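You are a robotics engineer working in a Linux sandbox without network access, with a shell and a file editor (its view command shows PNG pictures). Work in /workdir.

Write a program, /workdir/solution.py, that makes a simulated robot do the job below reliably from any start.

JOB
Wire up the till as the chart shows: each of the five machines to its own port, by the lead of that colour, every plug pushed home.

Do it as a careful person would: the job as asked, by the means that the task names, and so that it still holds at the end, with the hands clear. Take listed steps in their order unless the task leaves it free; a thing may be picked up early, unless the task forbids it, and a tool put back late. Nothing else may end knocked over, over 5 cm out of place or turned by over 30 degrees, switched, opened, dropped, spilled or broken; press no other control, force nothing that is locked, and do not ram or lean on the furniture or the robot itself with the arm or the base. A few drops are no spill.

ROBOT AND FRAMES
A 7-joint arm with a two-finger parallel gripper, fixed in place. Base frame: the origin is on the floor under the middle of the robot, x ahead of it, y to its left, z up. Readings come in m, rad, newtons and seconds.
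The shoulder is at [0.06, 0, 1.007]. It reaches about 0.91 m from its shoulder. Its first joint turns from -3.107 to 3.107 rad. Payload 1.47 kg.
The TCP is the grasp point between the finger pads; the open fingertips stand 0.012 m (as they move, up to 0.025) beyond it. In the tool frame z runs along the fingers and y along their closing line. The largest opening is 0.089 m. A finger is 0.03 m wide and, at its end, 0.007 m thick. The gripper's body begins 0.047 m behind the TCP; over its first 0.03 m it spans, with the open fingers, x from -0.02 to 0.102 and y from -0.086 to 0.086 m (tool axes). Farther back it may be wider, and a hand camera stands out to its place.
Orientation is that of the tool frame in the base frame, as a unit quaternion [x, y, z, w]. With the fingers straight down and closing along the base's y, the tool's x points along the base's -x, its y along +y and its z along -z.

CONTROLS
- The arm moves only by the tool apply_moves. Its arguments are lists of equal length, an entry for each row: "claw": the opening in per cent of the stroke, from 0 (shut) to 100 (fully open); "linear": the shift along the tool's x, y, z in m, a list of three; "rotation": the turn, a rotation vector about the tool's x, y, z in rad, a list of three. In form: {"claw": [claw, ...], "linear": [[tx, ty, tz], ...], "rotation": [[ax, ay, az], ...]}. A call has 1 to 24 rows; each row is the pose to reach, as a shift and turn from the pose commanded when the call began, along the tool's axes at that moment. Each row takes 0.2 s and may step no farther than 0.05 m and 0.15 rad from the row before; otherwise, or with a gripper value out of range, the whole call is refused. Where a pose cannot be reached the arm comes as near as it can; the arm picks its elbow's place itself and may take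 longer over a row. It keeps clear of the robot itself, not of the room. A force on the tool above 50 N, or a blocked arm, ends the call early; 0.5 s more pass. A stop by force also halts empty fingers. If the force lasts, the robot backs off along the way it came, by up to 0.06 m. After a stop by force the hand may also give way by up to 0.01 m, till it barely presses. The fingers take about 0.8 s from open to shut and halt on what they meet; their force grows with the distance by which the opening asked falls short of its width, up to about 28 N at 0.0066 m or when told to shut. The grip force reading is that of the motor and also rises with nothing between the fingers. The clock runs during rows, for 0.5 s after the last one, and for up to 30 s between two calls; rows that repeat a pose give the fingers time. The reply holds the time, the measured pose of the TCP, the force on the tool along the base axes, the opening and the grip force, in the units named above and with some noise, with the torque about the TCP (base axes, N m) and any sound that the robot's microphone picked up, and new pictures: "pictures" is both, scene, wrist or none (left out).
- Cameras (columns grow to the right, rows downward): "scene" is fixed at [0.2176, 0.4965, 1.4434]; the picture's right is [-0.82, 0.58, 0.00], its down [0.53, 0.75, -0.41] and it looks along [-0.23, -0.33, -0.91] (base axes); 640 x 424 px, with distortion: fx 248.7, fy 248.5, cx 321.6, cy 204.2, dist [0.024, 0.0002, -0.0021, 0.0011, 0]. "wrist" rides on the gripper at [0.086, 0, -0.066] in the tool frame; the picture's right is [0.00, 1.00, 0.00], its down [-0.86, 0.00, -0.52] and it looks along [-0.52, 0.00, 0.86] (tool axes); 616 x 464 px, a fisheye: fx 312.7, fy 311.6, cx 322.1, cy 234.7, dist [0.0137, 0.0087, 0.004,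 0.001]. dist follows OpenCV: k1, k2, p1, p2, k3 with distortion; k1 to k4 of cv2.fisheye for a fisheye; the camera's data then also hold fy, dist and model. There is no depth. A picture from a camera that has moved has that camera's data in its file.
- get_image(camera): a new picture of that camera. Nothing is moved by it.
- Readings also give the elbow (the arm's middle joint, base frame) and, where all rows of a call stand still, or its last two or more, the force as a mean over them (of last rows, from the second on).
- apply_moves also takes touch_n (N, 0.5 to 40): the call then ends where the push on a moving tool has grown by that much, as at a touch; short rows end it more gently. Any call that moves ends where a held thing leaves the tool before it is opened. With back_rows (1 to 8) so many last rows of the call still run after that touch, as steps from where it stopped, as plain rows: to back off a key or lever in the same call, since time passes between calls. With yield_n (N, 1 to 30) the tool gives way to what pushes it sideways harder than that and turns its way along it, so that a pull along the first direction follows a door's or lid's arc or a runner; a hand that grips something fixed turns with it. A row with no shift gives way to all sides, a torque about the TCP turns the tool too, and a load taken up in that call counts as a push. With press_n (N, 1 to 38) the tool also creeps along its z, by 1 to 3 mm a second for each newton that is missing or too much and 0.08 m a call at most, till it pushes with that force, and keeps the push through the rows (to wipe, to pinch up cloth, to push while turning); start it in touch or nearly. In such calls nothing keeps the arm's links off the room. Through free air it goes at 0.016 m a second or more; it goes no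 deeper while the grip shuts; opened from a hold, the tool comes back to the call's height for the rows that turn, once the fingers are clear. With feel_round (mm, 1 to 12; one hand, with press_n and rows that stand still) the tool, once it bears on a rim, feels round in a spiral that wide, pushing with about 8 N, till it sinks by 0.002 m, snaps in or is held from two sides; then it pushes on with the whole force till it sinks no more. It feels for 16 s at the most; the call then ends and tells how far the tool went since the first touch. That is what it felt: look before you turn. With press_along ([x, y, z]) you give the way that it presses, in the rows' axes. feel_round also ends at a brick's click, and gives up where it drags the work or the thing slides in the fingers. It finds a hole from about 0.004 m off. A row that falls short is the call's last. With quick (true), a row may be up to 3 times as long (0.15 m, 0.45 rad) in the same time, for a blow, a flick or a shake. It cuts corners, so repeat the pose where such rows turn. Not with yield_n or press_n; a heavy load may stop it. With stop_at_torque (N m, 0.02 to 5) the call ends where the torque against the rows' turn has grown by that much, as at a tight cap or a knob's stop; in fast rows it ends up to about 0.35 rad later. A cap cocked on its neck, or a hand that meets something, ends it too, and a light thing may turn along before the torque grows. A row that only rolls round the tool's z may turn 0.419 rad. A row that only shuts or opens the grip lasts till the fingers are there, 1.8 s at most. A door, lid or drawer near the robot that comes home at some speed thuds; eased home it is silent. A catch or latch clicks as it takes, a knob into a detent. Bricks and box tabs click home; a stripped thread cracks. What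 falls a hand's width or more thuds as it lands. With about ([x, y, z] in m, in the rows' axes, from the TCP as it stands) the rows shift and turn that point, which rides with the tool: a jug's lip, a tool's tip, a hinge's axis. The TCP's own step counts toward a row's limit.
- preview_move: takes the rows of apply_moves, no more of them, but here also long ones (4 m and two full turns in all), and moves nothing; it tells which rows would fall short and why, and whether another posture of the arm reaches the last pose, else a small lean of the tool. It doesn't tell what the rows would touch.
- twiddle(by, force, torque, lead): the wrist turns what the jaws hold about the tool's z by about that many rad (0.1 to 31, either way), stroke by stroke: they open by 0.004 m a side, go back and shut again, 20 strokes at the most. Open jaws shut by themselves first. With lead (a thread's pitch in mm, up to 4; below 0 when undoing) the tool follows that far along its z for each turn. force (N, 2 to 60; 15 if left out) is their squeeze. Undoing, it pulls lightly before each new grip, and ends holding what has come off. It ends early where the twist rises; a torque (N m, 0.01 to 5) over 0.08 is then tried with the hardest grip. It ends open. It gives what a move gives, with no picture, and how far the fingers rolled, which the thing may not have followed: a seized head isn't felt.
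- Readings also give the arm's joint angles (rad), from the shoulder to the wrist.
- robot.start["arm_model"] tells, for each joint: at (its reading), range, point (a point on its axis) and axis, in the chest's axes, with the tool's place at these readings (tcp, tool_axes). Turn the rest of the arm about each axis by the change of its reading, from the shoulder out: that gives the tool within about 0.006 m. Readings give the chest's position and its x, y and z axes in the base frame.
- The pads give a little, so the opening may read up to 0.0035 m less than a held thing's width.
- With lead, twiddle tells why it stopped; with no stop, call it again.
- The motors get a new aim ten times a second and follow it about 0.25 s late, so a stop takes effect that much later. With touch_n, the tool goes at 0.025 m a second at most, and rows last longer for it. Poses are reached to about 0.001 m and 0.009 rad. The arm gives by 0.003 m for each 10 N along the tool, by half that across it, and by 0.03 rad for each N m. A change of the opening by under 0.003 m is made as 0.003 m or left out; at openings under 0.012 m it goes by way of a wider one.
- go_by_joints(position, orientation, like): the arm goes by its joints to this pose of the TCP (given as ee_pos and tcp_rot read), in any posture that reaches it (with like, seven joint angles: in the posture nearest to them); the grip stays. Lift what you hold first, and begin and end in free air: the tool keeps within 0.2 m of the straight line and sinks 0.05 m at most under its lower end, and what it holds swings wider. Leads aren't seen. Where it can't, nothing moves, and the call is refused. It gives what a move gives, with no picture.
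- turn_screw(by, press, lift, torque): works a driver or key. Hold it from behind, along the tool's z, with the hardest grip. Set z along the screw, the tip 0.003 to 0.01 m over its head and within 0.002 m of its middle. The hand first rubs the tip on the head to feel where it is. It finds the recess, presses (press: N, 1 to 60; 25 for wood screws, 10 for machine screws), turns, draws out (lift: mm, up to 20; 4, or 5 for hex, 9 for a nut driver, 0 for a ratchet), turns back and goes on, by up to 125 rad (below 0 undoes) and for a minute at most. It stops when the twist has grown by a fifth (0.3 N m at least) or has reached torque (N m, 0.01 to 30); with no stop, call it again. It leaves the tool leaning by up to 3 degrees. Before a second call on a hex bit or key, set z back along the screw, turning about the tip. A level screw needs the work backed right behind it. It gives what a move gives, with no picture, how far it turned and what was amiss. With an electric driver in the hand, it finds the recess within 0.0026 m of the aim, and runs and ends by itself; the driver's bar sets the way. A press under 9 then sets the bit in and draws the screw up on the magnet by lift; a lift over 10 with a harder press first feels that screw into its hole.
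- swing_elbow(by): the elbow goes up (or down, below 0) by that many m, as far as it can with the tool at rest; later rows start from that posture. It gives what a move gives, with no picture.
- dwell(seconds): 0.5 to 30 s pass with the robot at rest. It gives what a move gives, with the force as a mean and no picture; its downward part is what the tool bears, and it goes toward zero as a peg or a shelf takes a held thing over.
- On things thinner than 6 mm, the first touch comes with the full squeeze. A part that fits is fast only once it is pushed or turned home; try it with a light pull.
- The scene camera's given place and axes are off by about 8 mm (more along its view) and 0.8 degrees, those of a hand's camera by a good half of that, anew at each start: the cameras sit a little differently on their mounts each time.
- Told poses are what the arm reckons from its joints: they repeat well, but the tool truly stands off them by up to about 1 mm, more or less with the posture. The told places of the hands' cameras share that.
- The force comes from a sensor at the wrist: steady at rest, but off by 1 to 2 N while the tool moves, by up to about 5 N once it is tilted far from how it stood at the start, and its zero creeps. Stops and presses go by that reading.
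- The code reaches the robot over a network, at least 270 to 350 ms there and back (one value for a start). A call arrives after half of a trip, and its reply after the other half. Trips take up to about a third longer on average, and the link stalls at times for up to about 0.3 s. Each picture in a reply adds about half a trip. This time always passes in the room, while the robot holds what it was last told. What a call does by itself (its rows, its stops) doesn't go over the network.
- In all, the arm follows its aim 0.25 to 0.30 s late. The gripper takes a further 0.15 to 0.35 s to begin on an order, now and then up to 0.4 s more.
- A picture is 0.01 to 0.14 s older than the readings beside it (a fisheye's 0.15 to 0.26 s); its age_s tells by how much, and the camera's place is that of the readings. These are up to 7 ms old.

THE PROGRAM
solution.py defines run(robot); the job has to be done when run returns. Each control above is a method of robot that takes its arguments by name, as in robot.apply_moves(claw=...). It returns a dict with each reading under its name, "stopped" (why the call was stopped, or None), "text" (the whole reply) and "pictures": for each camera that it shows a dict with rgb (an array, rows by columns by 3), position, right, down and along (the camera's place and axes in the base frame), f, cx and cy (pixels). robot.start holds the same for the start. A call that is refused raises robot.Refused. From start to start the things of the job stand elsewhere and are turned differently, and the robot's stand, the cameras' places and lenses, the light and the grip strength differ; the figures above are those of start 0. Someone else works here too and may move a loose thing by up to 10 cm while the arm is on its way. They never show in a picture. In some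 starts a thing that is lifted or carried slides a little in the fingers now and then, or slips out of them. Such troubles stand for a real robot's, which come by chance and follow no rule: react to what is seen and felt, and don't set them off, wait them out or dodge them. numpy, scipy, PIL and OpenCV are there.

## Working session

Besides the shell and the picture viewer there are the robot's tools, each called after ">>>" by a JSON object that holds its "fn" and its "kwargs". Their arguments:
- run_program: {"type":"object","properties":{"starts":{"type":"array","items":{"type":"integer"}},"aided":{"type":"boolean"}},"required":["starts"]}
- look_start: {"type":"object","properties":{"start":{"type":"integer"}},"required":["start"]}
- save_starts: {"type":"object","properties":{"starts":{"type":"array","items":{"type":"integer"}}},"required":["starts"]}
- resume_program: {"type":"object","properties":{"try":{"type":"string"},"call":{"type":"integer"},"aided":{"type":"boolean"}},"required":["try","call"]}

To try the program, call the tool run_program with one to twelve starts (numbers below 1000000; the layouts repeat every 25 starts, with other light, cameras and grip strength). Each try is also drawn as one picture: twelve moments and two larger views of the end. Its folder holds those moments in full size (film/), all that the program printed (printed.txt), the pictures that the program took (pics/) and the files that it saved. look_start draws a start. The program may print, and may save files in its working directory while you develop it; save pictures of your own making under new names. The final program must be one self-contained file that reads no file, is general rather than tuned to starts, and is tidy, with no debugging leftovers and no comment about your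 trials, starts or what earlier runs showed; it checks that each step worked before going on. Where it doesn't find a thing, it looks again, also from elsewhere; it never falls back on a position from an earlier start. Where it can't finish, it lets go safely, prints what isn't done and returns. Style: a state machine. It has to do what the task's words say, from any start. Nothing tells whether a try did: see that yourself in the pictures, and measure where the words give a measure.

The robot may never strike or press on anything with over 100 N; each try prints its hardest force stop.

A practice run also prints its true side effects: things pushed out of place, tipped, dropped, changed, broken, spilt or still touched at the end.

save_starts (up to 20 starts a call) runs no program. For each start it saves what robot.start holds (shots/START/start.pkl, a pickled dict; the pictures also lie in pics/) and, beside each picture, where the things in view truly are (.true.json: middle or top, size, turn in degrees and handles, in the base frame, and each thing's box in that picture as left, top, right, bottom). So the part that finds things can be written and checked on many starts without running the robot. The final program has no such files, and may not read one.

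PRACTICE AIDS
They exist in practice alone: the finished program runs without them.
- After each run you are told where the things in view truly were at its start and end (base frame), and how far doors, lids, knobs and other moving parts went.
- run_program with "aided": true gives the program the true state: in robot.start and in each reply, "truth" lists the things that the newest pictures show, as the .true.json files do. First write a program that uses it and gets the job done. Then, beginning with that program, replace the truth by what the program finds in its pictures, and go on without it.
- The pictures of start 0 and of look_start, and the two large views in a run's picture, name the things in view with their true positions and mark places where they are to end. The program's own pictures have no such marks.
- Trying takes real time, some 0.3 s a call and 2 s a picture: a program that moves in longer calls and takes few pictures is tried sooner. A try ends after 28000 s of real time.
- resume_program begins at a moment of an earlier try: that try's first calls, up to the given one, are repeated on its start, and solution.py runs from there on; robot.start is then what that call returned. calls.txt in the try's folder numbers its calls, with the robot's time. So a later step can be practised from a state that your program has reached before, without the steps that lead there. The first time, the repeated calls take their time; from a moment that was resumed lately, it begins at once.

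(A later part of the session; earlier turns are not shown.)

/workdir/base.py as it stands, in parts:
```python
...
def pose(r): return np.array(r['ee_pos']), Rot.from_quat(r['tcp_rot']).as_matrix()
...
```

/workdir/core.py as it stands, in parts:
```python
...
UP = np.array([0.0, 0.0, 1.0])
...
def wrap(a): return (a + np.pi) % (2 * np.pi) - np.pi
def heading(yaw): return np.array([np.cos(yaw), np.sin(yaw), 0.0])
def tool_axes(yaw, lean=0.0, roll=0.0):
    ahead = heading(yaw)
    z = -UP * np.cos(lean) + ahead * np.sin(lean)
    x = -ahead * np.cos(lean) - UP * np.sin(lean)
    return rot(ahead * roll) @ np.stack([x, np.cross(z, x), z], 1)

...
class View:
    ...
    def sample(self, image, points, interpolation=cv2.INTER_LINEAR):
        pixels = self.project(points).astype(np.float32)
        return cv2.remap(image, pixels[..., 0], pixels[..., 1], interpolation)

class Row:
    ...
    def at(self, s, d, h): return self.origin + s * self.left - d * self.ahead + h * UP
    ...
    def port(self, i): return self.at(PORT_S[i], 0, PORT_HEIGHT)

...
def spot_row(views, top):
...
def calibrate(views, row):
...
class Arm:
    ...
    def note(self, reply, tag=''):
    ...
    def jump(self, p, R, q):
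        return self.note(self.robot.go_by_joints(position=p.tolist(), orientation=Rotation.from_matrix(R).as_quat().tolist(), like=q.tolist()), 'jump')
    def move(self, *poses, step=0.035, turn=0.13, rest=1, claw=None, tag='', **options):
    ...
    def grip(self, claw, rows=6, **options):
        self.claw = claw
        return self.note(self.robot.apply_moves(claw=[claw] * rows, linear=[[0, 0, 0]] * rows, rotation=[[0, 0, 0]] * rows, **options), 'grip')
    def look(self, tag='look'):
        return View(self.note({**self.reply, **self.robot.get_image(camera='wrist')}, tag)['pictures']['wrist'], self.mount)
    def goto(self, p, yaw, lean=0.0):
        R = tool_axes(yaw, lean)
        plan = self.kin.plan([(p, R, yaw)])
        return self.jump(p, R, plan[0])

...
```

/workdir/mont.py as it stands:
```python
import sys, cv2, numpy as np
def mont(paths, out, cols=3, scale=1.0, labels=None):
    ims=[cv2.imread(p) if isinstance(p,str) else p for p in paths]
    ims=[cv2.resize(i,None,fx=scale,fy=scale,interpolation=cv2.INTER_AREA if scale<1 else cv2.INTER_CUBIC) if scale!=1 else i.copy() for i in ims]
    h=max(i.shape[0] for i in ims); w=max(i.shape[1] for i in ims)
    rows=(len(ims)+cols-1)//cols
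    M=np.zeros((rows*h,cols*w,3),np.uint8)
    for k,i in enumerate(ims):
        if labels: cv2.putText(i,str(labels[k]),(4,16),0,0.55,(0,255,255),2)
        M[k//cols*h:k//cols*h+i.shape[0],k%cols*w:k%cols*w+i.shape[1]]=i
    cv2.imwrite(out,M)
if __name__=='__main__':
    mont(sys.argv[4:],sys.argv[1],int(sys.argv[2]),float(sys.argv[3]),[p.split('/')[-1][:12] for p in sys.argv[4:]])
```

>>> {"fn": "run_program", "kwargs": {"starts": [9], "aided": true}}

```text
start 9: the program ran to its end; ended at 111 s after 62 calls; force stops 0; side effects: none; picture: runs/008_start9/film.png
truly, at the start (base frame, m): red lead middle [0.195, 0.513, 0.743]; red plug middle [0.353, 0.373, 0.746], turned -129.0 degrees; red plug middle [0.029, 0.644, 0.746], turned 52.0 degrees; blue lead middle [0.244, 0.616, 0.743]; blue plug middle [0.383, 0.513, 0.746], turned -126.0 degrees; blue plug middle [0.102, 0.715, 0.746], turned 54.0 degrees; yellow lead middle [0.184, 0.446, 0.743]; yellow plug middle [0.052, 0.569, 0.746], turned 46.0 degrees; yellow plug middle [0.313, 0.32, 0.746], turned -134.0 degrees; green lead middle [0.318, 0.46, 0.743]; green plug middle [0.184, 0.612, 0.746], turned 41.0 degrees; green plug middle [0.449, 0.305, 0.746], turned -139.0 degrees; black lead middle [0.292, 0.366, 0.742]; black plug middle [0.143, 0.539, 0.746], turned 39.0 degrees; black plug middle [0.436, 0.189, 0.746], turned -140.0 degrees
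truly, at the end (base frame, m): red lead middle [0.195, 0.513, 0.743]; red plug middle [0.353, 0.372, 0.746], turned -129.0 degrees; red plug middle [0.029, 0.644, 0.746], turned 52.0 degrees; blue lead middle [0.244, 0.616, 0.743]; blue plug middle [0.383, 0.513, 0.746], turned -126.0 degrees; blue plug middle [0.102, 0.715, 0.746], turned 54.0 degrees; yellow lead middle [0.384, 0.43, 0.763]; yellow plug middle [0.389, 0.551, 0.778], turned -45.0 degrees; yellow plug middle [0.505, 0.434, 0.778], turned -45.0 degrees; green lead middle [0.318, 0.46, 0.743]; green plug middle [0.184, 0.612, 0.746], turned 41.0 degrees; green plug middle [0.449, 0.305, 0.746], turned -139.0 degrees; black lead middle [0.291, 0.365, 0.742]; black plug middle [0.143, 0.538, 0.746], turned 35.0 degrees; black plug middle [0.437, 0.189, 0.746], turned -140.0 degrees; wiring chart middle [0.605, 0.773, 0.909], turned -44.0 degrees
4  
#46 look t 77.9 [0.1863, 0.459, 0.7685] F [0.9, 0.2, 2.2] w 0.0313 1.3 q7 1.58 sw -4 pic21 
       taken
#47 grip t 81.0 [0.1859, 0.4596, 0.7689] F [0.84, 0.73, 2.87] w 0.018 28.0 q7 1.59 sw -4 pic22 
#48  t 82.8 [0.1867, 0.4589, 0.827] F [0.0, 0.0, -0.1] w 0.018 28.2 q7 1.60 sw -3  
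#49 look t 82.8 [0.1867, 0.4589, 0.827] F [0.0, 0.0, -0.1] w 0.018 28.2 q7 1.60 sw -3 pic23 
       taken
#50  t 88.5 [0.3538, 0.5175, 0.7981] F [0.1, 0.2, 0.1] w 0.018 27.8 q7 2.99 sw 27  
#51 look t 88.5 [0.3538, 0.5175, 0.7981] F [0.1, 0.2, 0.1] w 0.018 27.8 q7 2.99 sw 27 pic24 
       taken
#52  t 90.4 [0.3668, 0.5316, 0.7985] F [-0.4, 0.2, 0.1] w 0.018 27.6 q7 2.99 sw 28  
#53 look t 90.4 [0.3668, 0.5316, 0.7985] F [-0.4, 0.2, 0.1] w 0.018 27.6 q7 2.99 sw 28 pic25 
       taken
#54 touch t 93.0 [0.3733, 0.5377, 0.7985] F [0.0, 0.0, 0.0] w 0.018 27.8 q7 3.00 sw 29  STOP stopped in row 7: the force on the tool changed by as much as was asked; the commanded pose now lies on the row's line, as far along as the tool got
       stopped in row 7: the force on the tool changed by as much as was asked; the commanded pose now lies on the row's line, as far along as the tool got
adv 0.008145531902397168
#55 look t 93.0 [0.3733, 0.5377, 0.7985] F [0.0, 0.0, 0.0] w 0.018 27.8 q7 3.00 sw 29 pic26 
       taken
#56 grip t 100.7 [0.382, 0.5433, 0.8023] F [-6.49, -6.07, 2.17] w 0.018 27.9 q7 3.01 sw 30  STOP stopped in row 3: it sank and bears again, or is held from two sides; the commanded pose is now the measured one
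       the tool went since the first touch: [0.0085, 0.0054, 0.0034]
       heard: snap
       stopped in row 3: it sank and bears again, or is held from two sides; the commanded pose is now the measured one
adv [-0.00192754 -0.01825409  0.00384777]
#57 look t 100.7 [0.382, 0.5433, 0.8023] F [-6.49, -6.07, 2.17] w 0.018 27.9 q7 3.01 sw 30 pic27 
       taken
#58 grip t 103.6 [0.3831, 0.5449, 0.8012] F [-17.07, -19.94, 9.11] w 0.018 27.7 q7 3.03 sw 30  
adv [-0.00157665 -0.02016377  0.00274777]
#59 look t 103.6 [0.3831, 0.5449, 0.8012] F [-17.07, -19.94, 9.11] w 0.018 27.7 q7 3.03 sw 30 pic28 
       taken
#60 grip t 107.4 [0.3831, 0.5448, 0.8012] F [-0.15, 0.06, 0.27] w 0.0281 0.1 q7 3.03 sw 30 pic29 
#61  t 110.3 [0.3611, 0.5224, 0.9009] F [0.1, 0.0, -0.1] w 0.0281 0.0 q7 3.06 sw 28  
#62 look t 110.3 [0.3611, 0.5224, 0.9009] F [0.1, 0.0, -0.1] w 0.0281 0.0 q7 3.06 sw 28 pic30 
       taken
[[-0.00144709  0.01585076  0.03973233]
 [-0.16620182  0.01678813  0.03973233]]
```

```bash
cd /workdir; cut -c1-330 $(ls -d runs/* | tail -1)/printed.txt | grep -v "^ *pictures" | head -90
```

```text
#0  t 0.0 [0.2196, 0.3072, 1.0424] F [0.0, 0.0, 0.0] w 0.0887 0.1 q7 -2.06 sw 1 pic0 
row 6.791201172915436 [0.40546134 0.5596971  0.74      ] 0.7695347885540601
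#1 jump t 2.4 [0.2015, 0.6407, 0.9392] F [0.3, -0.2, 0.2] w 0.0887 0.0 q7 -2.19 sw -2  
#2 look t 2.4 [0.2015, 0.6407, 0.9392] F [0.3, -0.2, 0.2] w 0.0887 0.0 q7 -2.19 sw -2 pic1 
       taken
#3  t 4.8 [0.2841, 0.512, 0.9412] F [0.0, 0.0, 0.1] w 0.0887 0.1 q7 -2.39 sw -1  
#4 look t 4.8 [0.2841, 0.512, 0.9412] F [0.0, 0.0, 0.1] w 0.0887 0.1 q7 -2.39 sw -1 pic2 
       taken
#5  t 7.3 [0.4025, 0.3895, 0.9393] F [0.1, 0.2, 0.0] w 0.0887 0.1 q7 -2.28 sw 1  
#6 look t 7.3 [0.4025, 0.3895, 0.9393] F [0.1, 0.2, 0.0] w 0.0887 0.1 q7 -2.28 sw 1 pic3 
       taken
#7  t 9.7 [0.5015, 0.3458, 0.8605] F [0.2, 0.2, 0.2] w 0.0887 0.1 q7 -2.45 sw 4  
#8 look t 9.7 [0.5015, 0.3458, 0.8605] F [0.2, 0.2, 0.2] w 0.0887 0.1 q7 -2.45 sw 4 pic4 
       taken
#9  t 12.6 [0.3472, 0.5034, 0.8392] F [0.0, 0.1, 0.0] w 0.0887 0.1 q7 -2.20 sw 5  
#10 look t 12.6 [0.3472, 0.5034, 0.8392] F [0.0, 0.1, 0.0] w 0.0887 0.1 q7 -2.20 sw 5 pic5 
       taken
#11  t 15.3 [0.2083, 0.6478, 0.8606] F [-0.3, -0.2, -0.1] w 0.0887 0.0 q7 -2.65 sw -6  
#12 look t 15.3 [0.2083, 0.6478, 0.8606] F [-0.3, -0.2, -0.1] w 0.0887 0.0 q7 -2.65 sw -6 pic6 
       taken
calib 23 [ 0.0049 -0.0022  0.0032 -0.0018  0.0015 -0.012   0.3994  0.5627  0.739
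  0.7862] rms 0.2 sd [0.56 0.62 0.46 1.17 0.89 0.8  0.33 0.51 0.63 1.07]
calib 38 [ 0.0055 -0.0027  0.0037 -0.0017  0.0016 -0.0124  0.3992  0.5632  0.7383
  0.7868] rms 0.21 sd [0.38 0.51 0.38 0.98 0.71 0.58 0.22 0.36 0.51 0.72]
calib 38 [ 0.0055 -0.0027  0.0037 -0.0017  0.0016 -0.0124  0.3992  0.5632  0.7383
  0.7868] rms 0.21 sd [0.38 0.51 0.38 0.98 0.71 0.58 0.22 0.36 0.51 0.72]
#13  t 18.7 [0.2086, 0.6482, 0.9501] F [-0.1, 0.0, 0.1] w 0.0887 0.1 q7 -2.71 sw -5  
#14 look t 18.7 [0.2086, 0.6482, 0.9501] F [-0.1, 0.0, 0.1] w 0.0887 0.1 q7 -2.71 sw -5 pic7 
       taken
{'name': 'yellow plug', 'centre': [0.313, 0.32, 0.746], 'size': [0.018, 0.012, 0.049], 'yaw': -134.0, 'tilt': 90, 'foot_top_z': [0.74, 0.752]}
[array([ 1.01180206e+00, -1.29442724e-01,  6.88553366e-05,  2.29834789e+00,
       -1.95539124e-01,  1.01686264e+00, -1.25518651e+00]), array([ 9.80516333e-01,  2.12130697e-01, -2.60831982e-04,  2.43712428e+00,
       -3.26893404e-01,  5.46143490e-01, -1.10869704e+00]), array([ 0.32606038,  0.58800438,  0.48490336,  1.87501663, -0.44867284,
        0.60614898, -2.85685564])]
#15 jump t 21.9 [0.3043, 0.3276, 0.9277] F [0.2, 0.4, 0.4] w 0.0887 0.0 q7 -1.25 sw -0  
#16  t 23.7 [0.3051, 0.3286, 0.8084] F [0.1, 0.2, 0.5] w 0.0304 0.0 q7 -1.15 sw 0  
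#17 look t 23.7 [0.3051, 0.3286, 0.8084] F [0.1, 0.2, 0.5] w 0.0304 0.0 q7 -1.15 sw 0 pic8 
       taken
#18  t 25.4 [0.3036, 0.3288, 0.7738] F [0.1, 0.1, 0.2] w 0.0304 0.0 q7 -1.13 sw 0  
#19 touch table t 27.1 [0.3045, 0.3279, 0.77] F [0.1, -0.1, 1.1] w 0.0304 0.1 q7 -1.13 sw 0  STOP stopped in row 4: the force on the tool changed by as much as was asked; the commanded pose now lies on the row's line, as far along as the tool got
       stopped in row 4: the force on the tool changed by as much as was asked; the commanded pose now lies on the row's line, as far along as the tool got
touch at 0.001815437974710843
#20  t 28.5 [0.3046, 0.3295, 0.7699] F [0.2, -1.0, 4.1] w 0.0304 0.0 q7 -1.11 sw 0  
#21 look t 28.5 [0.3046, 0.3295, 0.7699] F [0.2, -1.0, 4.1] w 0.0304 0.0 q7 -1.11 sw 0 pic9 
       taken
#22 grip t 31.6 [0.3047, 0.3304, 0.7702] F [0.77, -0.01, 4.54] w 0.018 27.7 q7 -1.11 sw 0 pic10 
#23  t 33.3 [0.3039, 0.3276, 0.8259] F [0.0, 0.1, 0.3] w 0.018 27.6 q7 -1.19 sw 0  
#24 look t 33.3 [0.3039, 0.3276, 0.8259] F [0.0, 0.1, 0.3] w 0.018 27.6 q7 -1.19 sw 0 pic11 
       taken
#25  t 38.4 [0.4709, 0.4015, 0.7983] F [0.0, 0.1, -0.1] w 0.0183 28.0 q7 -2.99 sw -8  
#26 look t 38.4 [0.4709, 0.4015, 0.7983] F [0.0, 0.1, -0.1] w 0.0183 28.0 q7 -2.99 sw -8 pic12 
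       taken
#27  t 40.4 [0.484, 0.4142, 0.7983] F [0.2, 0.0, 0.0] w 0.018 28.1 q7 -2.95 sw -10  
#28 look t 40.4 [0.484, 0.4142, 0.7983] F [0.2, 0.0, 0.0] w 0.018 28.1 q7 -2.95 sw -10 pic13 
       taken
#29 touch t 42.9 [0.4883, 0.4202, 0.7981] F [-0.5, -0.2, -0.1] w 0.018 28.1 q7 -2.95 sw -10  STOP stopped in row 6: the force on the tool changed by as much as was asked; the commanded pose now lies on the row's line, as far along as the tool got
       stopped in row 6: the force on the tool changed by as much as was asked; the commanded pose now lies on the row's line, as far along as the tool got
adv 0.006147998984896976
#30 look t 42.9 [0.4883, 0.4202, 0.7981] F [-0.5, -0.2, -0.1] w 0.018 28.1 q7 -2.95 sw -10 pic14 
       taken
#31 grip t 53.1 [0.4972, 0.4258, 0.8046] F [-6.27, -5.96, 0.87] w 0.018 28.2 q7 -2.98 sw -12  STOP stopped in row 3: it sank and bears again, or is held from two sides; the commanded pose is now the measured one
       the tool went since the first touch: [0.0084, 0.006, 0.007]
       heard: snap
       stopped in row 3: it sank and bears again, or is held from two sides; the commanded pose is now the measured one
adv [-0.00146885 -0.01639778  0.00614777]
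#32 look t 53.1 [0.4972, 0.4258, 0.8046] F [-6.27, -5.96, 0.87] w 0.018 28.2 q7 -2.98 sw -12 pic15 
       taken
#33 grip t 56.0 [0.4989, 0.4276, 0.8023] F [-17.93, -18.46, 9.01] w 0.018 27.7 q7 -2.98 sw -12  
adv [-0.0014016  -0.01887275  0.00384777]
#34 look t 56.0 [0.4989, 0.4276, 0.8023] F [-17.93, -18.46, 9.01] w 0.018 27.7 q7 -2.98 sw -12 pic16 
       taken
#35 grip t 59.7 [0.4988, 0.4276, 0.8024] F [-0.2, -0.14, 0.14] w 0.0281 0.1 q7 -2.98 sw -12 pic17 
#36  t 62.5 [0.4768, 0.4055, 0.9028] F [-0.1, -0.1, 0.1] w 0.0281 0.0 q7 -3.02 sw -8  
#37 look t 62.5 [0.4768, 0.4055, 0.9028] F [-0.1, -0.1, 0.1] w 0.0281 0.0 q7 -3.02 sw -8 pic18 
       taken
[[ 0.08865087  0.22714998  0.00773233]
 [-0.16620182  0.01678813  0.03973233]]
#38  t 64.4 [0.4763, 0.405, 0.9499] F [0.1, -0.1, 0.1] w 0.0281 0.1 q7 -3.05 sw -7  
#39 look t 64.4 [0.4763, 0.405, 0.9499] F [0.1, -0.1, 0.1] w 0.0281 0.1 q7 -3.05 sw -7 pic19 
       taken
{'name': 'yellow plug', 'centre': [0.176, 0.465, 0.746], 'size': [0.018, 0.012, 0.049], 'yaw': 61.0, 'tilt': 89, 'foot_top_z': [0.74, 0.753]}
[array([ 1.23408954e+00,  4.31166407e-02, -1.78525695e-05,  2.11920322e+00,
        2.04961045e-01,  9.60245265e-01,  1.62408511e+00]), array([1.25991657e+00, 3.49939082e-01, 1.86786021e-04, 2.24230530e+00,
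       3.28648234e-01, 5.39878292e-01, 1.48447300e+00]), array([ 1.89462192,  0.95081667, -1.05076786,  1.71899965,  0.99901759,
        0.9005066 ,  2.83655211])]
#40 jump t 71.2 [0.1859, 0.4595, 0.9284] F [0.0, 0.1, 0.2] w 0.0281 0.1 q7 1.63 sw -1  
#41  t 73.1 [0.1866, 0.4593, 0.808] F [-0.2, 0.1, 0.3] w 0.0307 0.0 q7 1.59 sw -3  
#42 look t 73.1 [0.1866, 0.4593, 0.808] F [-0.2, 0.1, 0.3] w 0.0307 0.0 q7 1.59 sw -3 pic20 
       taken
#43  t 74.7 [0.1864, 0.4584, 0.7741] F [-0.1, 0.1, 0.1] w 0.0307 0.0 q7 1.58 sw -4  
```

```bash
cd /workdir; cat > show.py <<'E'
import sys,glob,pickle,numpy as np,cv2
from mont import mont
def load(run):
    d=sorted(glob.glob(f'runs/{int(run):03d}_*'))[0] if str(run).isdigit() else run
    return pickle.load(open(d+'/log.pkl','rb'))
if __name__=='__main__':
    L=load(sys.argv[1])['log']; ids=[]
    for a in sys.argv[4:]:
        if '-' in a[1:]: x,y=a.split('-'); ids+=range(int(x),int(y)+1)
        else: ids.append(int(a))
    mont([np.ascontiguousarray(L[i]['pictures']['wrist']['rgb'][...,::-1]) for i in ids],'v/a.png',int(sys.argv[2]),float(sys.argv[3]),[f"{i} {L[i]['tag']}" for i in ids])
E
python3 show.py 8 3 1 9 11 12 13 14 16 18 19 30
```

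```text
(no output)
```

View /workdir/v/a.png

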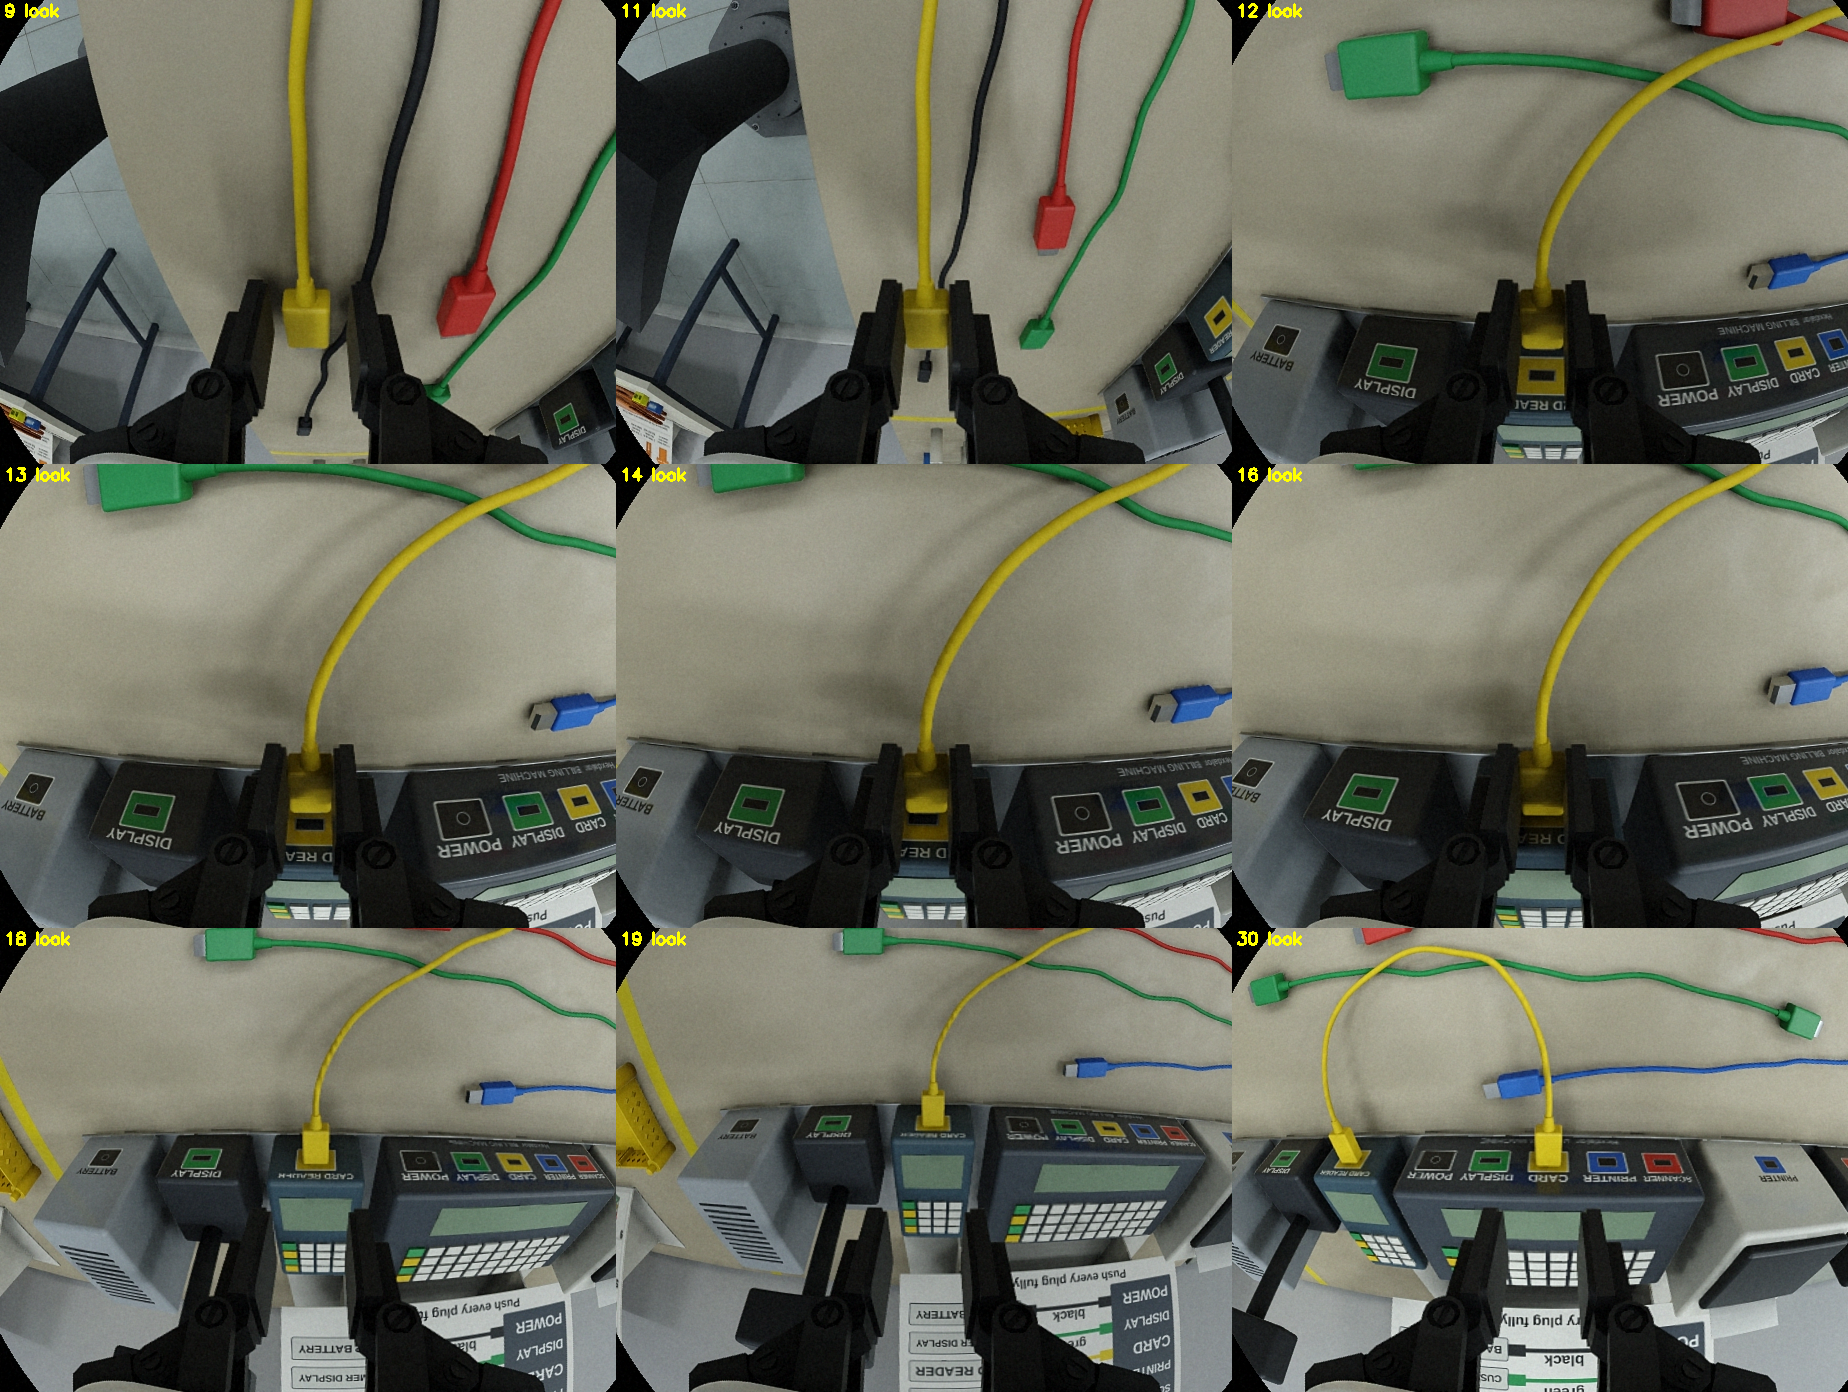

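```bash
cd /workdir; cat > t7.py <<'E'
from core import *
import pickle
from mont import mont
L=pickle.load(open('runs/005_start11/log.pkl','rb')); corr=np.array([-0.0022,0.0016,0.0067,0.,0.0025,0.0043])
V=[View(o['pictures']['wrist'],corr) for o in L if o.get('pictures')]
ims=[]
for k,c,yaw in ((8,(0.471,-0.009),-175),(2,(0.435,0.414),5),(2,(0.388,0.412),3),(1,(0.428,0.281),4),(7,(0.558,0.125),-179),(12,(0.558,0.125),-179),(9,(0.549,-0.087),-177),(9,(0.461,-0.175),-176),(13,(0.405,0.052),-177)):
    a=heading(np.radians(yaw+90)); b=np.cross(UP,a); r=0.000125
    X,Y=np.meshgrid(np.arange(-320,320)*r,np.arange(-140,140)*r)
    im=V[k].sample(V[k].rgb,np.r_[c,0.750]+X[...,None]*a-Y[...,None]*b,cv2.INTER_CUBIC)[...,::-1].copy()
    for x in range(-35,36,5): cv2.line(im,(320+8*x,0),(320+8*x,40),(0,0,0),1); cv2.putText(im,str(x),(312+8*x,54),0,0.4,(0,0,0),1); cv2.line(im,(320+8*x,240),(320+8*x,280),(0,0,0),1)
    for y in range(-15,16,5): cv2.line(im,(600,140+8*y),(640,140+8*y),(0,0,0),1)
    d=V[k].p-np.r_[c,0.75]; cv2.putText(im,'cam %.3f %.3f %.3f'%(d@a,d@b,d[2]),(5,230),0,0.5,(255,255,255),1)
    ims.append(im)
mont(ims,'v/a.png',3)
E
python3 t7.py
```

```text
(no output)
```

View /workdir/v/a.png

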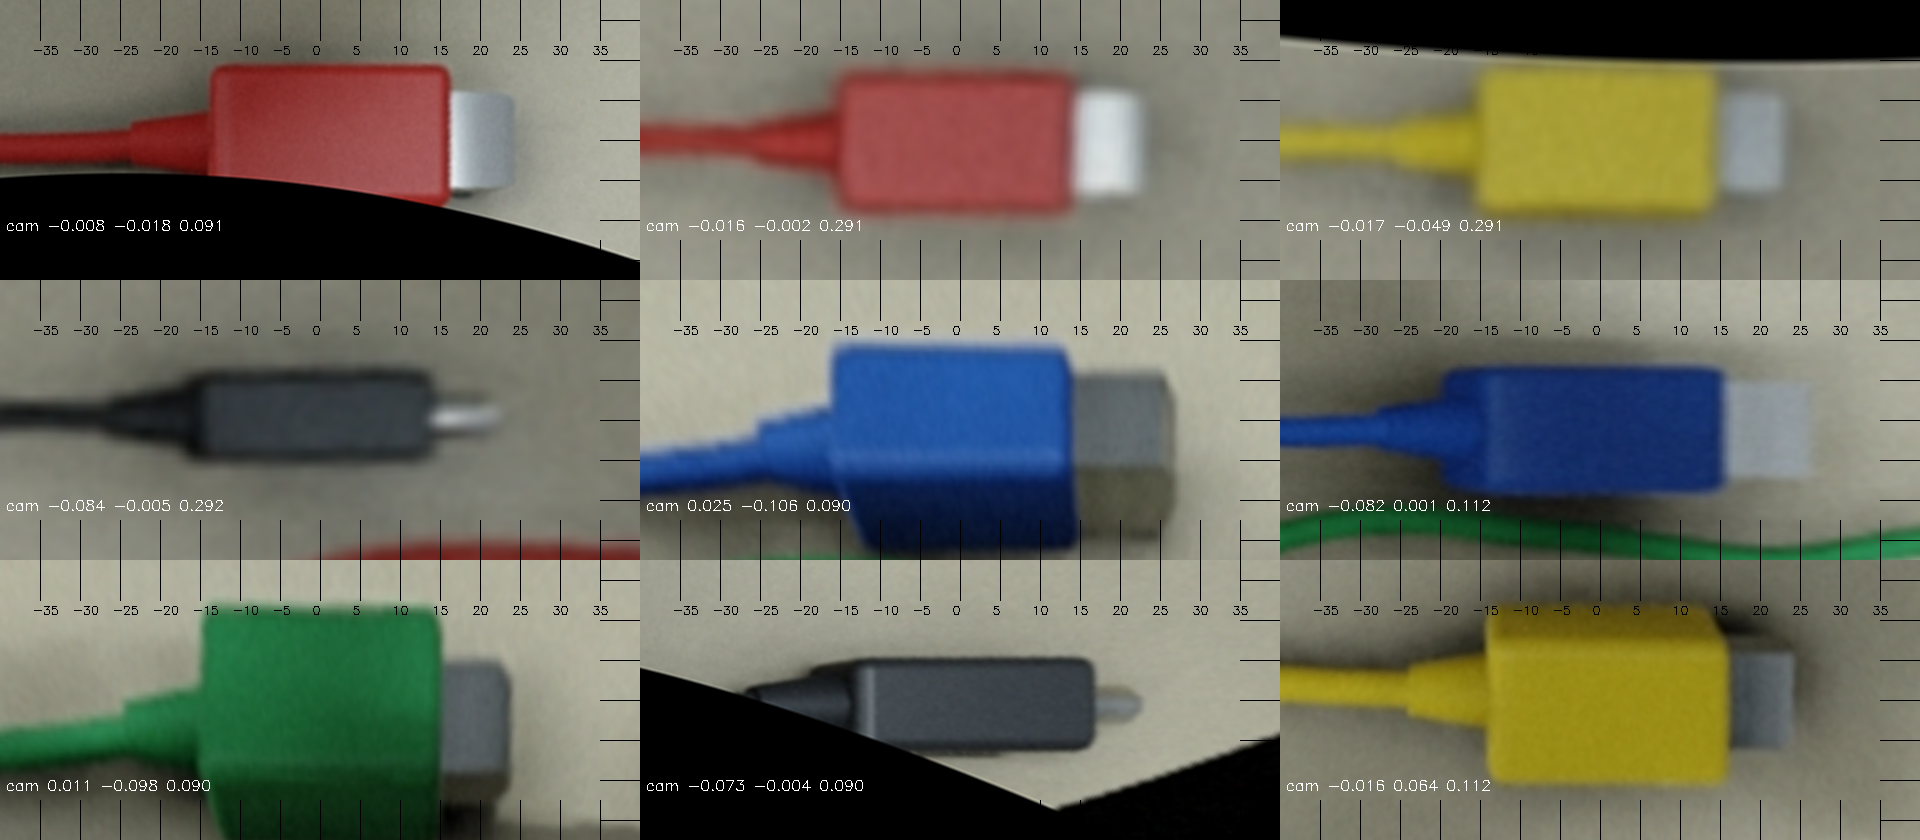

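```bash
cd /workdir; cat >> core.py <<'E'

WIDTH = {"red": 0.018, "yellow": 0.018, "blue": 0.016, "green": 0.021, "black": 0.012}
NOSE = {"red": 0.009, "yellow": 0.009, "blue": 0.013, "green": 0.009, "black": 0.010}
LEAN = 0.12
TIP = 0.025
MACHINES = [(0.28, 0.35, -0.12, 0.0, 0.0, 0.08), (0.285, 0.345, -0.10, -0.027, 0.0, 0.138), (0.13, 0.25, -0.16, 0.0, 0.0, 0.112),
            (0.135, 0.245, -0.16, -0.012, 0.0, 0.12), (-0.11, 0.11, -0.16, 0.0, 0.0, 0.076), (-0.2, -0.13, -0.16, 0.0, 0.0, 0.066),
            (-0.287, -0.218, -0.1, 0.0, 0.0, 0.066), (-0.305, -0.2, -0.1, -0.055, 0.0, 0.225), (-0.39, -0.307, -0.16, 0.0, 0.0, 0.116),
            (-0.41, 0.38, -0.17, 0.003, 0.0, 0.007)]

def hand_parts(opening):
    """Convex parts of the hand as corner lists in the tool frame."""
    half, rise = opening / 2, 0.013 * (opening / 0.089) ** 3
    def prism(x0, x1, outline): return np.array([(x, y, z) for x in (x0, x1) for y, z in outline])
    parts = [prism(-0.027, 0.027, [(-0.053, -0.047), (0.053, -0.047), (-0.053, -0.08), (0.053, -0.08)]),
             prism(-0.038, 0.038, [(-0.053, -0.09), (0.053, -0.09), (-0.055, -0.19), (0.055, -0.19)]),
             prism(-0.061, -0.03, [(-0.02, -0.08), (0.02, -0.08), (-0.02, -0.12), (0.02, -0.12)]),
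             prism(0.07, 0.103, [(-0.017, -0.047), (0.017, -0.047), (-0.017, -0.095), (0.017, -0.095)])]
    for side in (1, -1):
        for x, outline in ((0.015, [(0, TIP), (0.007, TIP), (0, 0.008), (0.007, 0.008)]), (0.016, [(0, 0.008), (0.013, 0.008), (0, -0.03), (0.018, -0.02)]),
                           (0.012, [(0.018, -0.02), (0.052, -0.04), (0.052, -0.056), (0.0, -0.05)])):
            parts.append(prism(-x, x, [(side * (half + y), z - rise) for y, z in outline]))
    return parts

def hand_points(opening):
    shares = np.linspace(0, 1, 7)[:, None, None]
    i, j = np.triu_indices(8, 1)
    return np.concatenate([(part[i] * shares + part[j] * (1 - shares)).reshape(-1, 3) for part in hand_parts(opening)])

def clearance(row, points, boxes=MACHINES):
    local, boxes = row.local(points)[:, None], np.array(boxes)
    return np.maximum(boxes[:, 0::2] - local, local - boxes[:, 1::2]).max(2).min()

def survey(arm):
    score, row = spot_row([View(arm.robot.start['pictures']['wrist'])], 0.74)
    print('row', score, row.origin, row.yaw)
    views = []
    for s, d, h, yaw, lean in ((0.2, 0.13, 0.21, -0.1, -0.2), (-0.2, 0.13, 0.21, -0.6, -0.2), (-0.22, 0.09, 0.13, -0.5, 0.4), (0.18, 0.09, 0.13, 0.1, 0.4), (0.0, 0.14, 0.13, -0.2, 0.0), (0.0, 0.14, 0.13, -1.5, 0.0), (0.0, 0.14, 0.13, -4.8, 0.0)):
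        p = row.at(s, d, h)
        if not views: arm.goto(p, row.yaw + yaw, lean)
        elif yaw<-4: arm.move((p, tool_axes(row.yaw -3, lean)),(p, tool_axes(row.yaw + yaw, lean)),turn=0.4)
        else: arm.move((p, tool_axes(row.yaw + yaw, lean)))
        views.append(arm.look())
    arm.mount, row = calibrate(views, row)
    return row
E
cat > exp2.py <<'E'
import pickle
def plugs_true(arm,col):
    for o in arm.log[::-1]:
        t=[t for t in o.get('truth',[]) if t['name']==col+' plug']
        if len(t)==2: return t
def tell(arm,row):
    print('   TRUE',[(t['name'][:3],(row.local(np.array(t['centre']))*1000).round().astype(int).tolist(),round(np.degrees(wrap(np.radians(t['yaw']+90)-row.yaw))),t['tilt'],t['foot_top_z'][1]) for t in arm.log[-1]['truth'] if 'plug' in t['name']])
def true_plug(arm,row,col,side):
    t=sorted(plugs_true(arm,col),key=lambda t:row.left@t['centre'])[side]
    return np.array(t['centre']), row.yaw+wrap(np.radians(t['yaw']+90)-row.yaw)
def run(robot):
    arm=Arm(robot)
    row=survey(arm)
    try:
        p=row.at(0.0,0.28,0.05); R=arm.R
        arm.move((p+UP*0.08,R),claw=0); arm.move((p,R),(p-UP*0.015,R)); arm.move((p-UP*0.04,R),step=0.002,touch_n=3); print('table',arm.p[2]-TIP); 
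        arm.grip(0,rows=3); print('table',arm.p[2]-TIP)
        arm.move((p+UP*0.15,R))
        row.origin[2]=0.74
        for col,side in (('blue',1),('blue',0)):
            c,yaw=true_plug(arm,row,col,side); print(row.local(c))
            ty=row.yaw+(np.pi/2 if side else -np.pi/2); sg=1 if side else -1
            for roll in np.arange(0.2,0.8,0.05):
                R=tool_axes(ty,0,-sg*roll)
                if R[:,2]@row.ahead<0: R=tool_axes(ty,0,sg*roll)
                edge=R@[0,0,TIP]; y=R[:,1]*np.sign(-R[2,1]); edge=edge+y*0.007
                s,d,_=row.local(c); p=row.at(s,max(d-0.004,0.016),0.012)-edge
                cl=clearance(row,p+hand_points(0)@R.T)
                if cl>0.003: break
            print('roll',roll,cl)
            up=p+UP*0.15-row.ahead*0.06
            arm.jump(up,R,arm.kin.plan([(up,R,ty),(p,R,ty)])[0]); arm.look(); tell(arm,row)
            arm.move((p+UP*0.04-row.ahead*0.02,R),(p+UP*0.008,R),step=0.02)
            arm.move((p-UP*0.008,R),step=0.002,touch_n=2); print('touch',arm.p[2]-p[2]); arm.look(); tell(arm,row)
            n=16
            arm.note(robot.apply_moves(claw=[0]*n,linear=[(arm.R.T@(-row.ahead*0.065*max(0,k-2)/(n-3))).tolist() for k in range(n)],rotation=[[0,0,0]]*n,press_n=4,press_along=(arm.R.T@-UP).tolist()),'drag'); print('h',arm.p[2]-p[2]); arm.look(); tell(arm,row)
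            arm.move((arm.p+UP*0.17,arm.R)); arm.look(); tell(arm,row)
        arm.goto(row.at(0.0,0.13,0.23),row.yaw-0.2,-0.2); arm.look(); tell(arm,row)
        # pick left red, stage it, see spring-back
        col='red'; c,yaw=true_plug(arm,row,col,1); R=tool_axes(yaw,LEAN)
        tcp=c-heading(yaw)*0.012; tcp[2]=0.74+0.001+TIP*np.cos(LEAN)+0.015*np.sin(LEAN)
        arm.jump(tcp+UP*0.16,R,arm.kin.plan([(tcp+UP*0.16,R,yaw),(tcp,R,yaw)])[0])
        arm.move((tcp+UP*0.04,R),claw=34); arm.move((tcp+UP*0.006,R)); arm.move((tcp,R),step=0.002,touch_n=3); arm.grip(0,pictures='wrist')
        R2=tool_axes(row.yaw+0.6,LEAN); t2=tcp+row.ahead*0.04-row.left*0.01
        arm.move((tcp+UP*0.02,R),(t2+UP*0.02,R2),(t2+UP*0.001,R2),step=0.015); arm.look(); tell(arm,row)
        arm.grip(34); arm.move((arm.p+UP*0.15,arm.R)); arm.look(); tell(arm,row)
        c,yaw=true_plug(arm,row,col,1) if 0 else (np.array([t for t in arm.log[-1]['truth'] if t['name']=='red plug' and np.linalg.norm(t['centre']-t2)<0.08][0]['centre']),np.radians(90+[t for t in arm.log[-1]['truth'] if t['name']=='red plug' and np.linalg.norm(t['centre']-t2)<0.08][0]['yaw']))
        yaw=row.yaw+wrap(yaw-row.yaw); R=tool_axes(yaw,LEAN); Ri=tool_axes(row.yaw,LEAN)
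        tcp=c-heading(yaw)*0.012; tcp[2]=0.74+0.001+TIP*np.cos(LEAN)+0.015*np.sin(LEAN)
        ins=row.port(0)-row.ahead*(0.012+0.0245+0.008)+UP*(tcp[2]-0.746)
        plan=arm.kin.plan([(tcp+UP*0.16,R,yaw),(tcp,R,yaw),(ins,Ri,row.yaw)]); print(np.round(plan,2))
        arm.jump(tcp+UP*0.16,R,plan[0])
        arm.move((tcp+UP*0.04,R),claw=34); arm.move((tcp+UP*0.006,R)); arm.move((tcp,R),step=0.002,touch_n=3); arm.grip(0,pictures='wrist')
        arm.move((tcp+UP*0.04,R),(ins-row.ahead*0.03,Ri),step=0.015); arm.look(); tell(arm,row)
        arm.move((ins,Ri),step=0.01)
        arm.move((ins+row.ahead*0.025,Ri),step=0.002,touch_n=3,tag='touch'); print('adv',(arm.p-ins)@row.ahead); arm.look(); tell(arm,row)
        for f in (5,8,12,16,20,25):
            arm.grip(0,rows=6,press_n=f,press_along=(arm.R.T@row.ahead).tolist()); print('adv',f,row.local(arm.p)-row.local(ins))
        arm.look(); tell(arm,row)
        for k in range(9):
            arm.move((arm.p-row.ahead*0.001,arm.R),rest=3,tag='pull'); print('adv',row.local(arm.p)-row.local(ins))
        arm.look(); tell(arm,row)
    finally:
        pickle.dump(dict(log=arm.log,mount=arm.mount,row=np.r_[row.origin,row.yaw]),open('log.pkl','wb'))
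E
cat core.py exp2.py > solution.py; cat > pr.sh <<'E'
#!/bin/bash
d=$(ls -d runs/$(printf %03d $1)_*); grep -v "^ *taken\|^ *stopped in row" $d/printed.txt | sed 's/; the commanded pose.*//; s/the force on the tool changed by as much as was asked/touch/' | cut -c1-${2:-260}
E
chmod +x pr.sh
```

```text
(no output)
```

>>> {"fn": "run_program", "kwargs": {"starts": [22], "aided": true}}

```text
start 22: the program ran to its end; ended at 143 s after 76 calls; force stops 0; side effects: tl red lead b is still touched; picture: runs/009_start22/film.png
truly, at the start (base frame, m): red lead middle [0.271, 0.462, 0.744]; red plug middle [0.394, 0.295, 0.746], turned -145.0 degrees; red plug middle [0.108, 0.592, 0.746], turned 59.0 degrees; blue lead middle [0.394, 0.525, 0.743]; blue plug middle [0.511, 0.398, 0.746], turned -137.0 degrees; blue plug middle [0.275, 0.65, 0.746], turned 43.0 degrees; yellow lead middle [0.323, 0.341, 0.743]; yellow plug middle [0.203, 0.475, 0.746], turned 42.0 degrees; yellow plug middle [0.439, 0.204, 0.746], turned -139.0 degrees; green lead middle [0.392, 0.453, 0.743]; green plug middle [0.225, 0.568, 0.746], turned 55.0 degrees; green plug middle [0.555, 0.334, 0.746], turned -125.0 degrees; black lead middle [0.326, 0.386, 0.742]; black plug middle [0.155, 0.537, 0.746], turned 47.0 degrees; black plug middle [0.495, 0.232, 0.746], turned -134.0 degrees
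truly, at the end (base frame, m): red lead middle [0.21, 0.551, 0.754]; red plug middle [0.201, 0.738, 0.778], turned -45.0 degrees; blue lead middle [0.386, 0.516, 0.743]; blue plug middle [0.265, 0.64, 0.746], turned 46.0 degrees; yellow lead middle [0.323, 0.341, 0.743]; yellow plug middle [0.203, 0.475, 0.746], turned 42.0 degrees; green lead middle [0.392, 0.453, 0.743]; green plug middle [0.225, 0.568, 0.746], turned 55.0 degrees; green plug middle [0.555, 0.334, 0.746], turned -125.0 degrees; black lead middle [0.326, 0.386, 0.742]; black plug middle [0.154, 0.537, 0.746], turned 48.0 degrees; wiring chart middle [0.605, 0.756, 0.909], turned -47.0 degrees
004] F [-5.5, -13.8, 3.6] w 0.0179 28.1 q7 -2.36 sw 126  
       out of reach, approached as far as the arm can: row 1 (row 1: the arm is stretched; short by 0.0 m and 0.0 rad)
adv 25 [ 0.00075124 -0.01820878  0.0007841 ]
#66 look t 127.1 [0.1936, 0.7313, 0.8004] F [-5.5, -13.8, 3.6] w 0.0179 28.1 q7 -2.36 sw 126 pic23 
       taken
   TRUE [('red', [-25, 194, 6], -91, 90, 0.752), ('red', [316, 16, 38], 0, 89, 0.785), ('blu', [-145, 51, 6], -92, 90, 0.752), ('blu', [201, 40, 6], 91, 90, 0.752), ('yel', [128, 201, 6], 87, 90, 0.752), ('yel', [-231, 225, 6], -94, 90, 0.752), ('gre', [178, 119, 6], 100, 90, 0.752), ('gre', [-221, 51, 6], -80, 90, 0.752), ('bla', [206, 192, 6], 93, 90, 0.752), ('bla', [-251, 166, 6], -89, 90, 0.752)]
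#67 pull t 129.4 [0.1936, 0.7313, 0.8004] F [-5.66, -13.95, 3.6] w 0.0179 28.1 q7 -2.36 sw 126  
adv [ 0.00075124 -0.01820878  0.0007841 ]
#68 pull t 131.0 [0.1936, 0.7312, 0.8004] F [-3.83, -6.9, 2.26] w 0.0179 28.3 q7 -2.32 sw -52  
adv [ 0.00068047 -0.01813813  0.0007841 ]
#69 pull t 132.6 [0.1937, 0.731, 0.8003] F [-2.97, -3.66, 0.96] w 0.0179 27.9 q7 -2.30 sw -52  
adv [ 0.00046828 -0.0180676   0.0006841 ]
#70 pull t 134.2 [0.1937, 0.731, 0.8002] F [-2.12, -0.51, 0.22] w 0.0179 28.3 q7 -2.29 sw -52  
adv [ 0.00046828 -0.0180676   0.0005841 ]
#71 pull t 135.9 [0.1937, 0.731, 0.8002] F [-2.23, -0.21, 0.1] w 0.0179 27.4 q7 -2.29 sw -52  
adv [ 0.00046828 -0.0180676   0.0005841 ]
#72 pull t 137.5 [0.1937, 0.7309, 0.8001] F [-1.44, 2.32, -0.24] w 0.0179 27.7 q7 -2.29 sw -52  
adv [ 0.00039751 -0.01799695  0.0004841 ]
#73 pull t 139.2 [0.1937, 0.7308, 0.8001] F [-0.59, 4.89, -0.98] w 0.0179 28.1 q7 -2.28 sw -52  
adv [ 0.00032674 -0.0179263   0.0004841 ]
#74 pull t 140.8 [0.1936, 0.7305, 0.8] F [0.64, 7.55, -1.87] w 0.0179 28.3 q7 -2.27 sw -52  
adv [ 0.00018508 -0.01764357  0.0003841 ]
#75 pull t 142.5 [0.1934, 0.7298, 0.7998] F [1.97, 8.37, -2.41] w 0.0179 27.4 q7 -2.26 sw -52  
adv [-0.00016902 -0.01700748  0.0001841 ]
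#76 look t 142.5 [0.1934, 0.7298, 0.7998] F [1.97, 8.37, -2.41] w 0.0179 27.4 q7 -2.26 sw -52 pic24 
       taken
   TRUE [('red', [-24, 194, 6], -91, 90, 0.752), ('red', [315, 16, 38], 0, 90, 0.784), ('blu', [-145, 51, 6], -92, 90, 0.752), ('blu', [201, 40, 6], 91, 90, 0.752), ('yel', [128, 201, 6], 87, 90, 0.752), ('yel', [-231, 225, 6], -94, 90, 0.752), ('gre', [178, 119, 6], 100, 90, 0.752), ('gre', [-221, 51, 6], -80, 90, 0.752), ('bla', [206, 192, 6], 93, 90, 0.752), ('bla', [-251, 166, 6], -89, 90, 0.752)]
```

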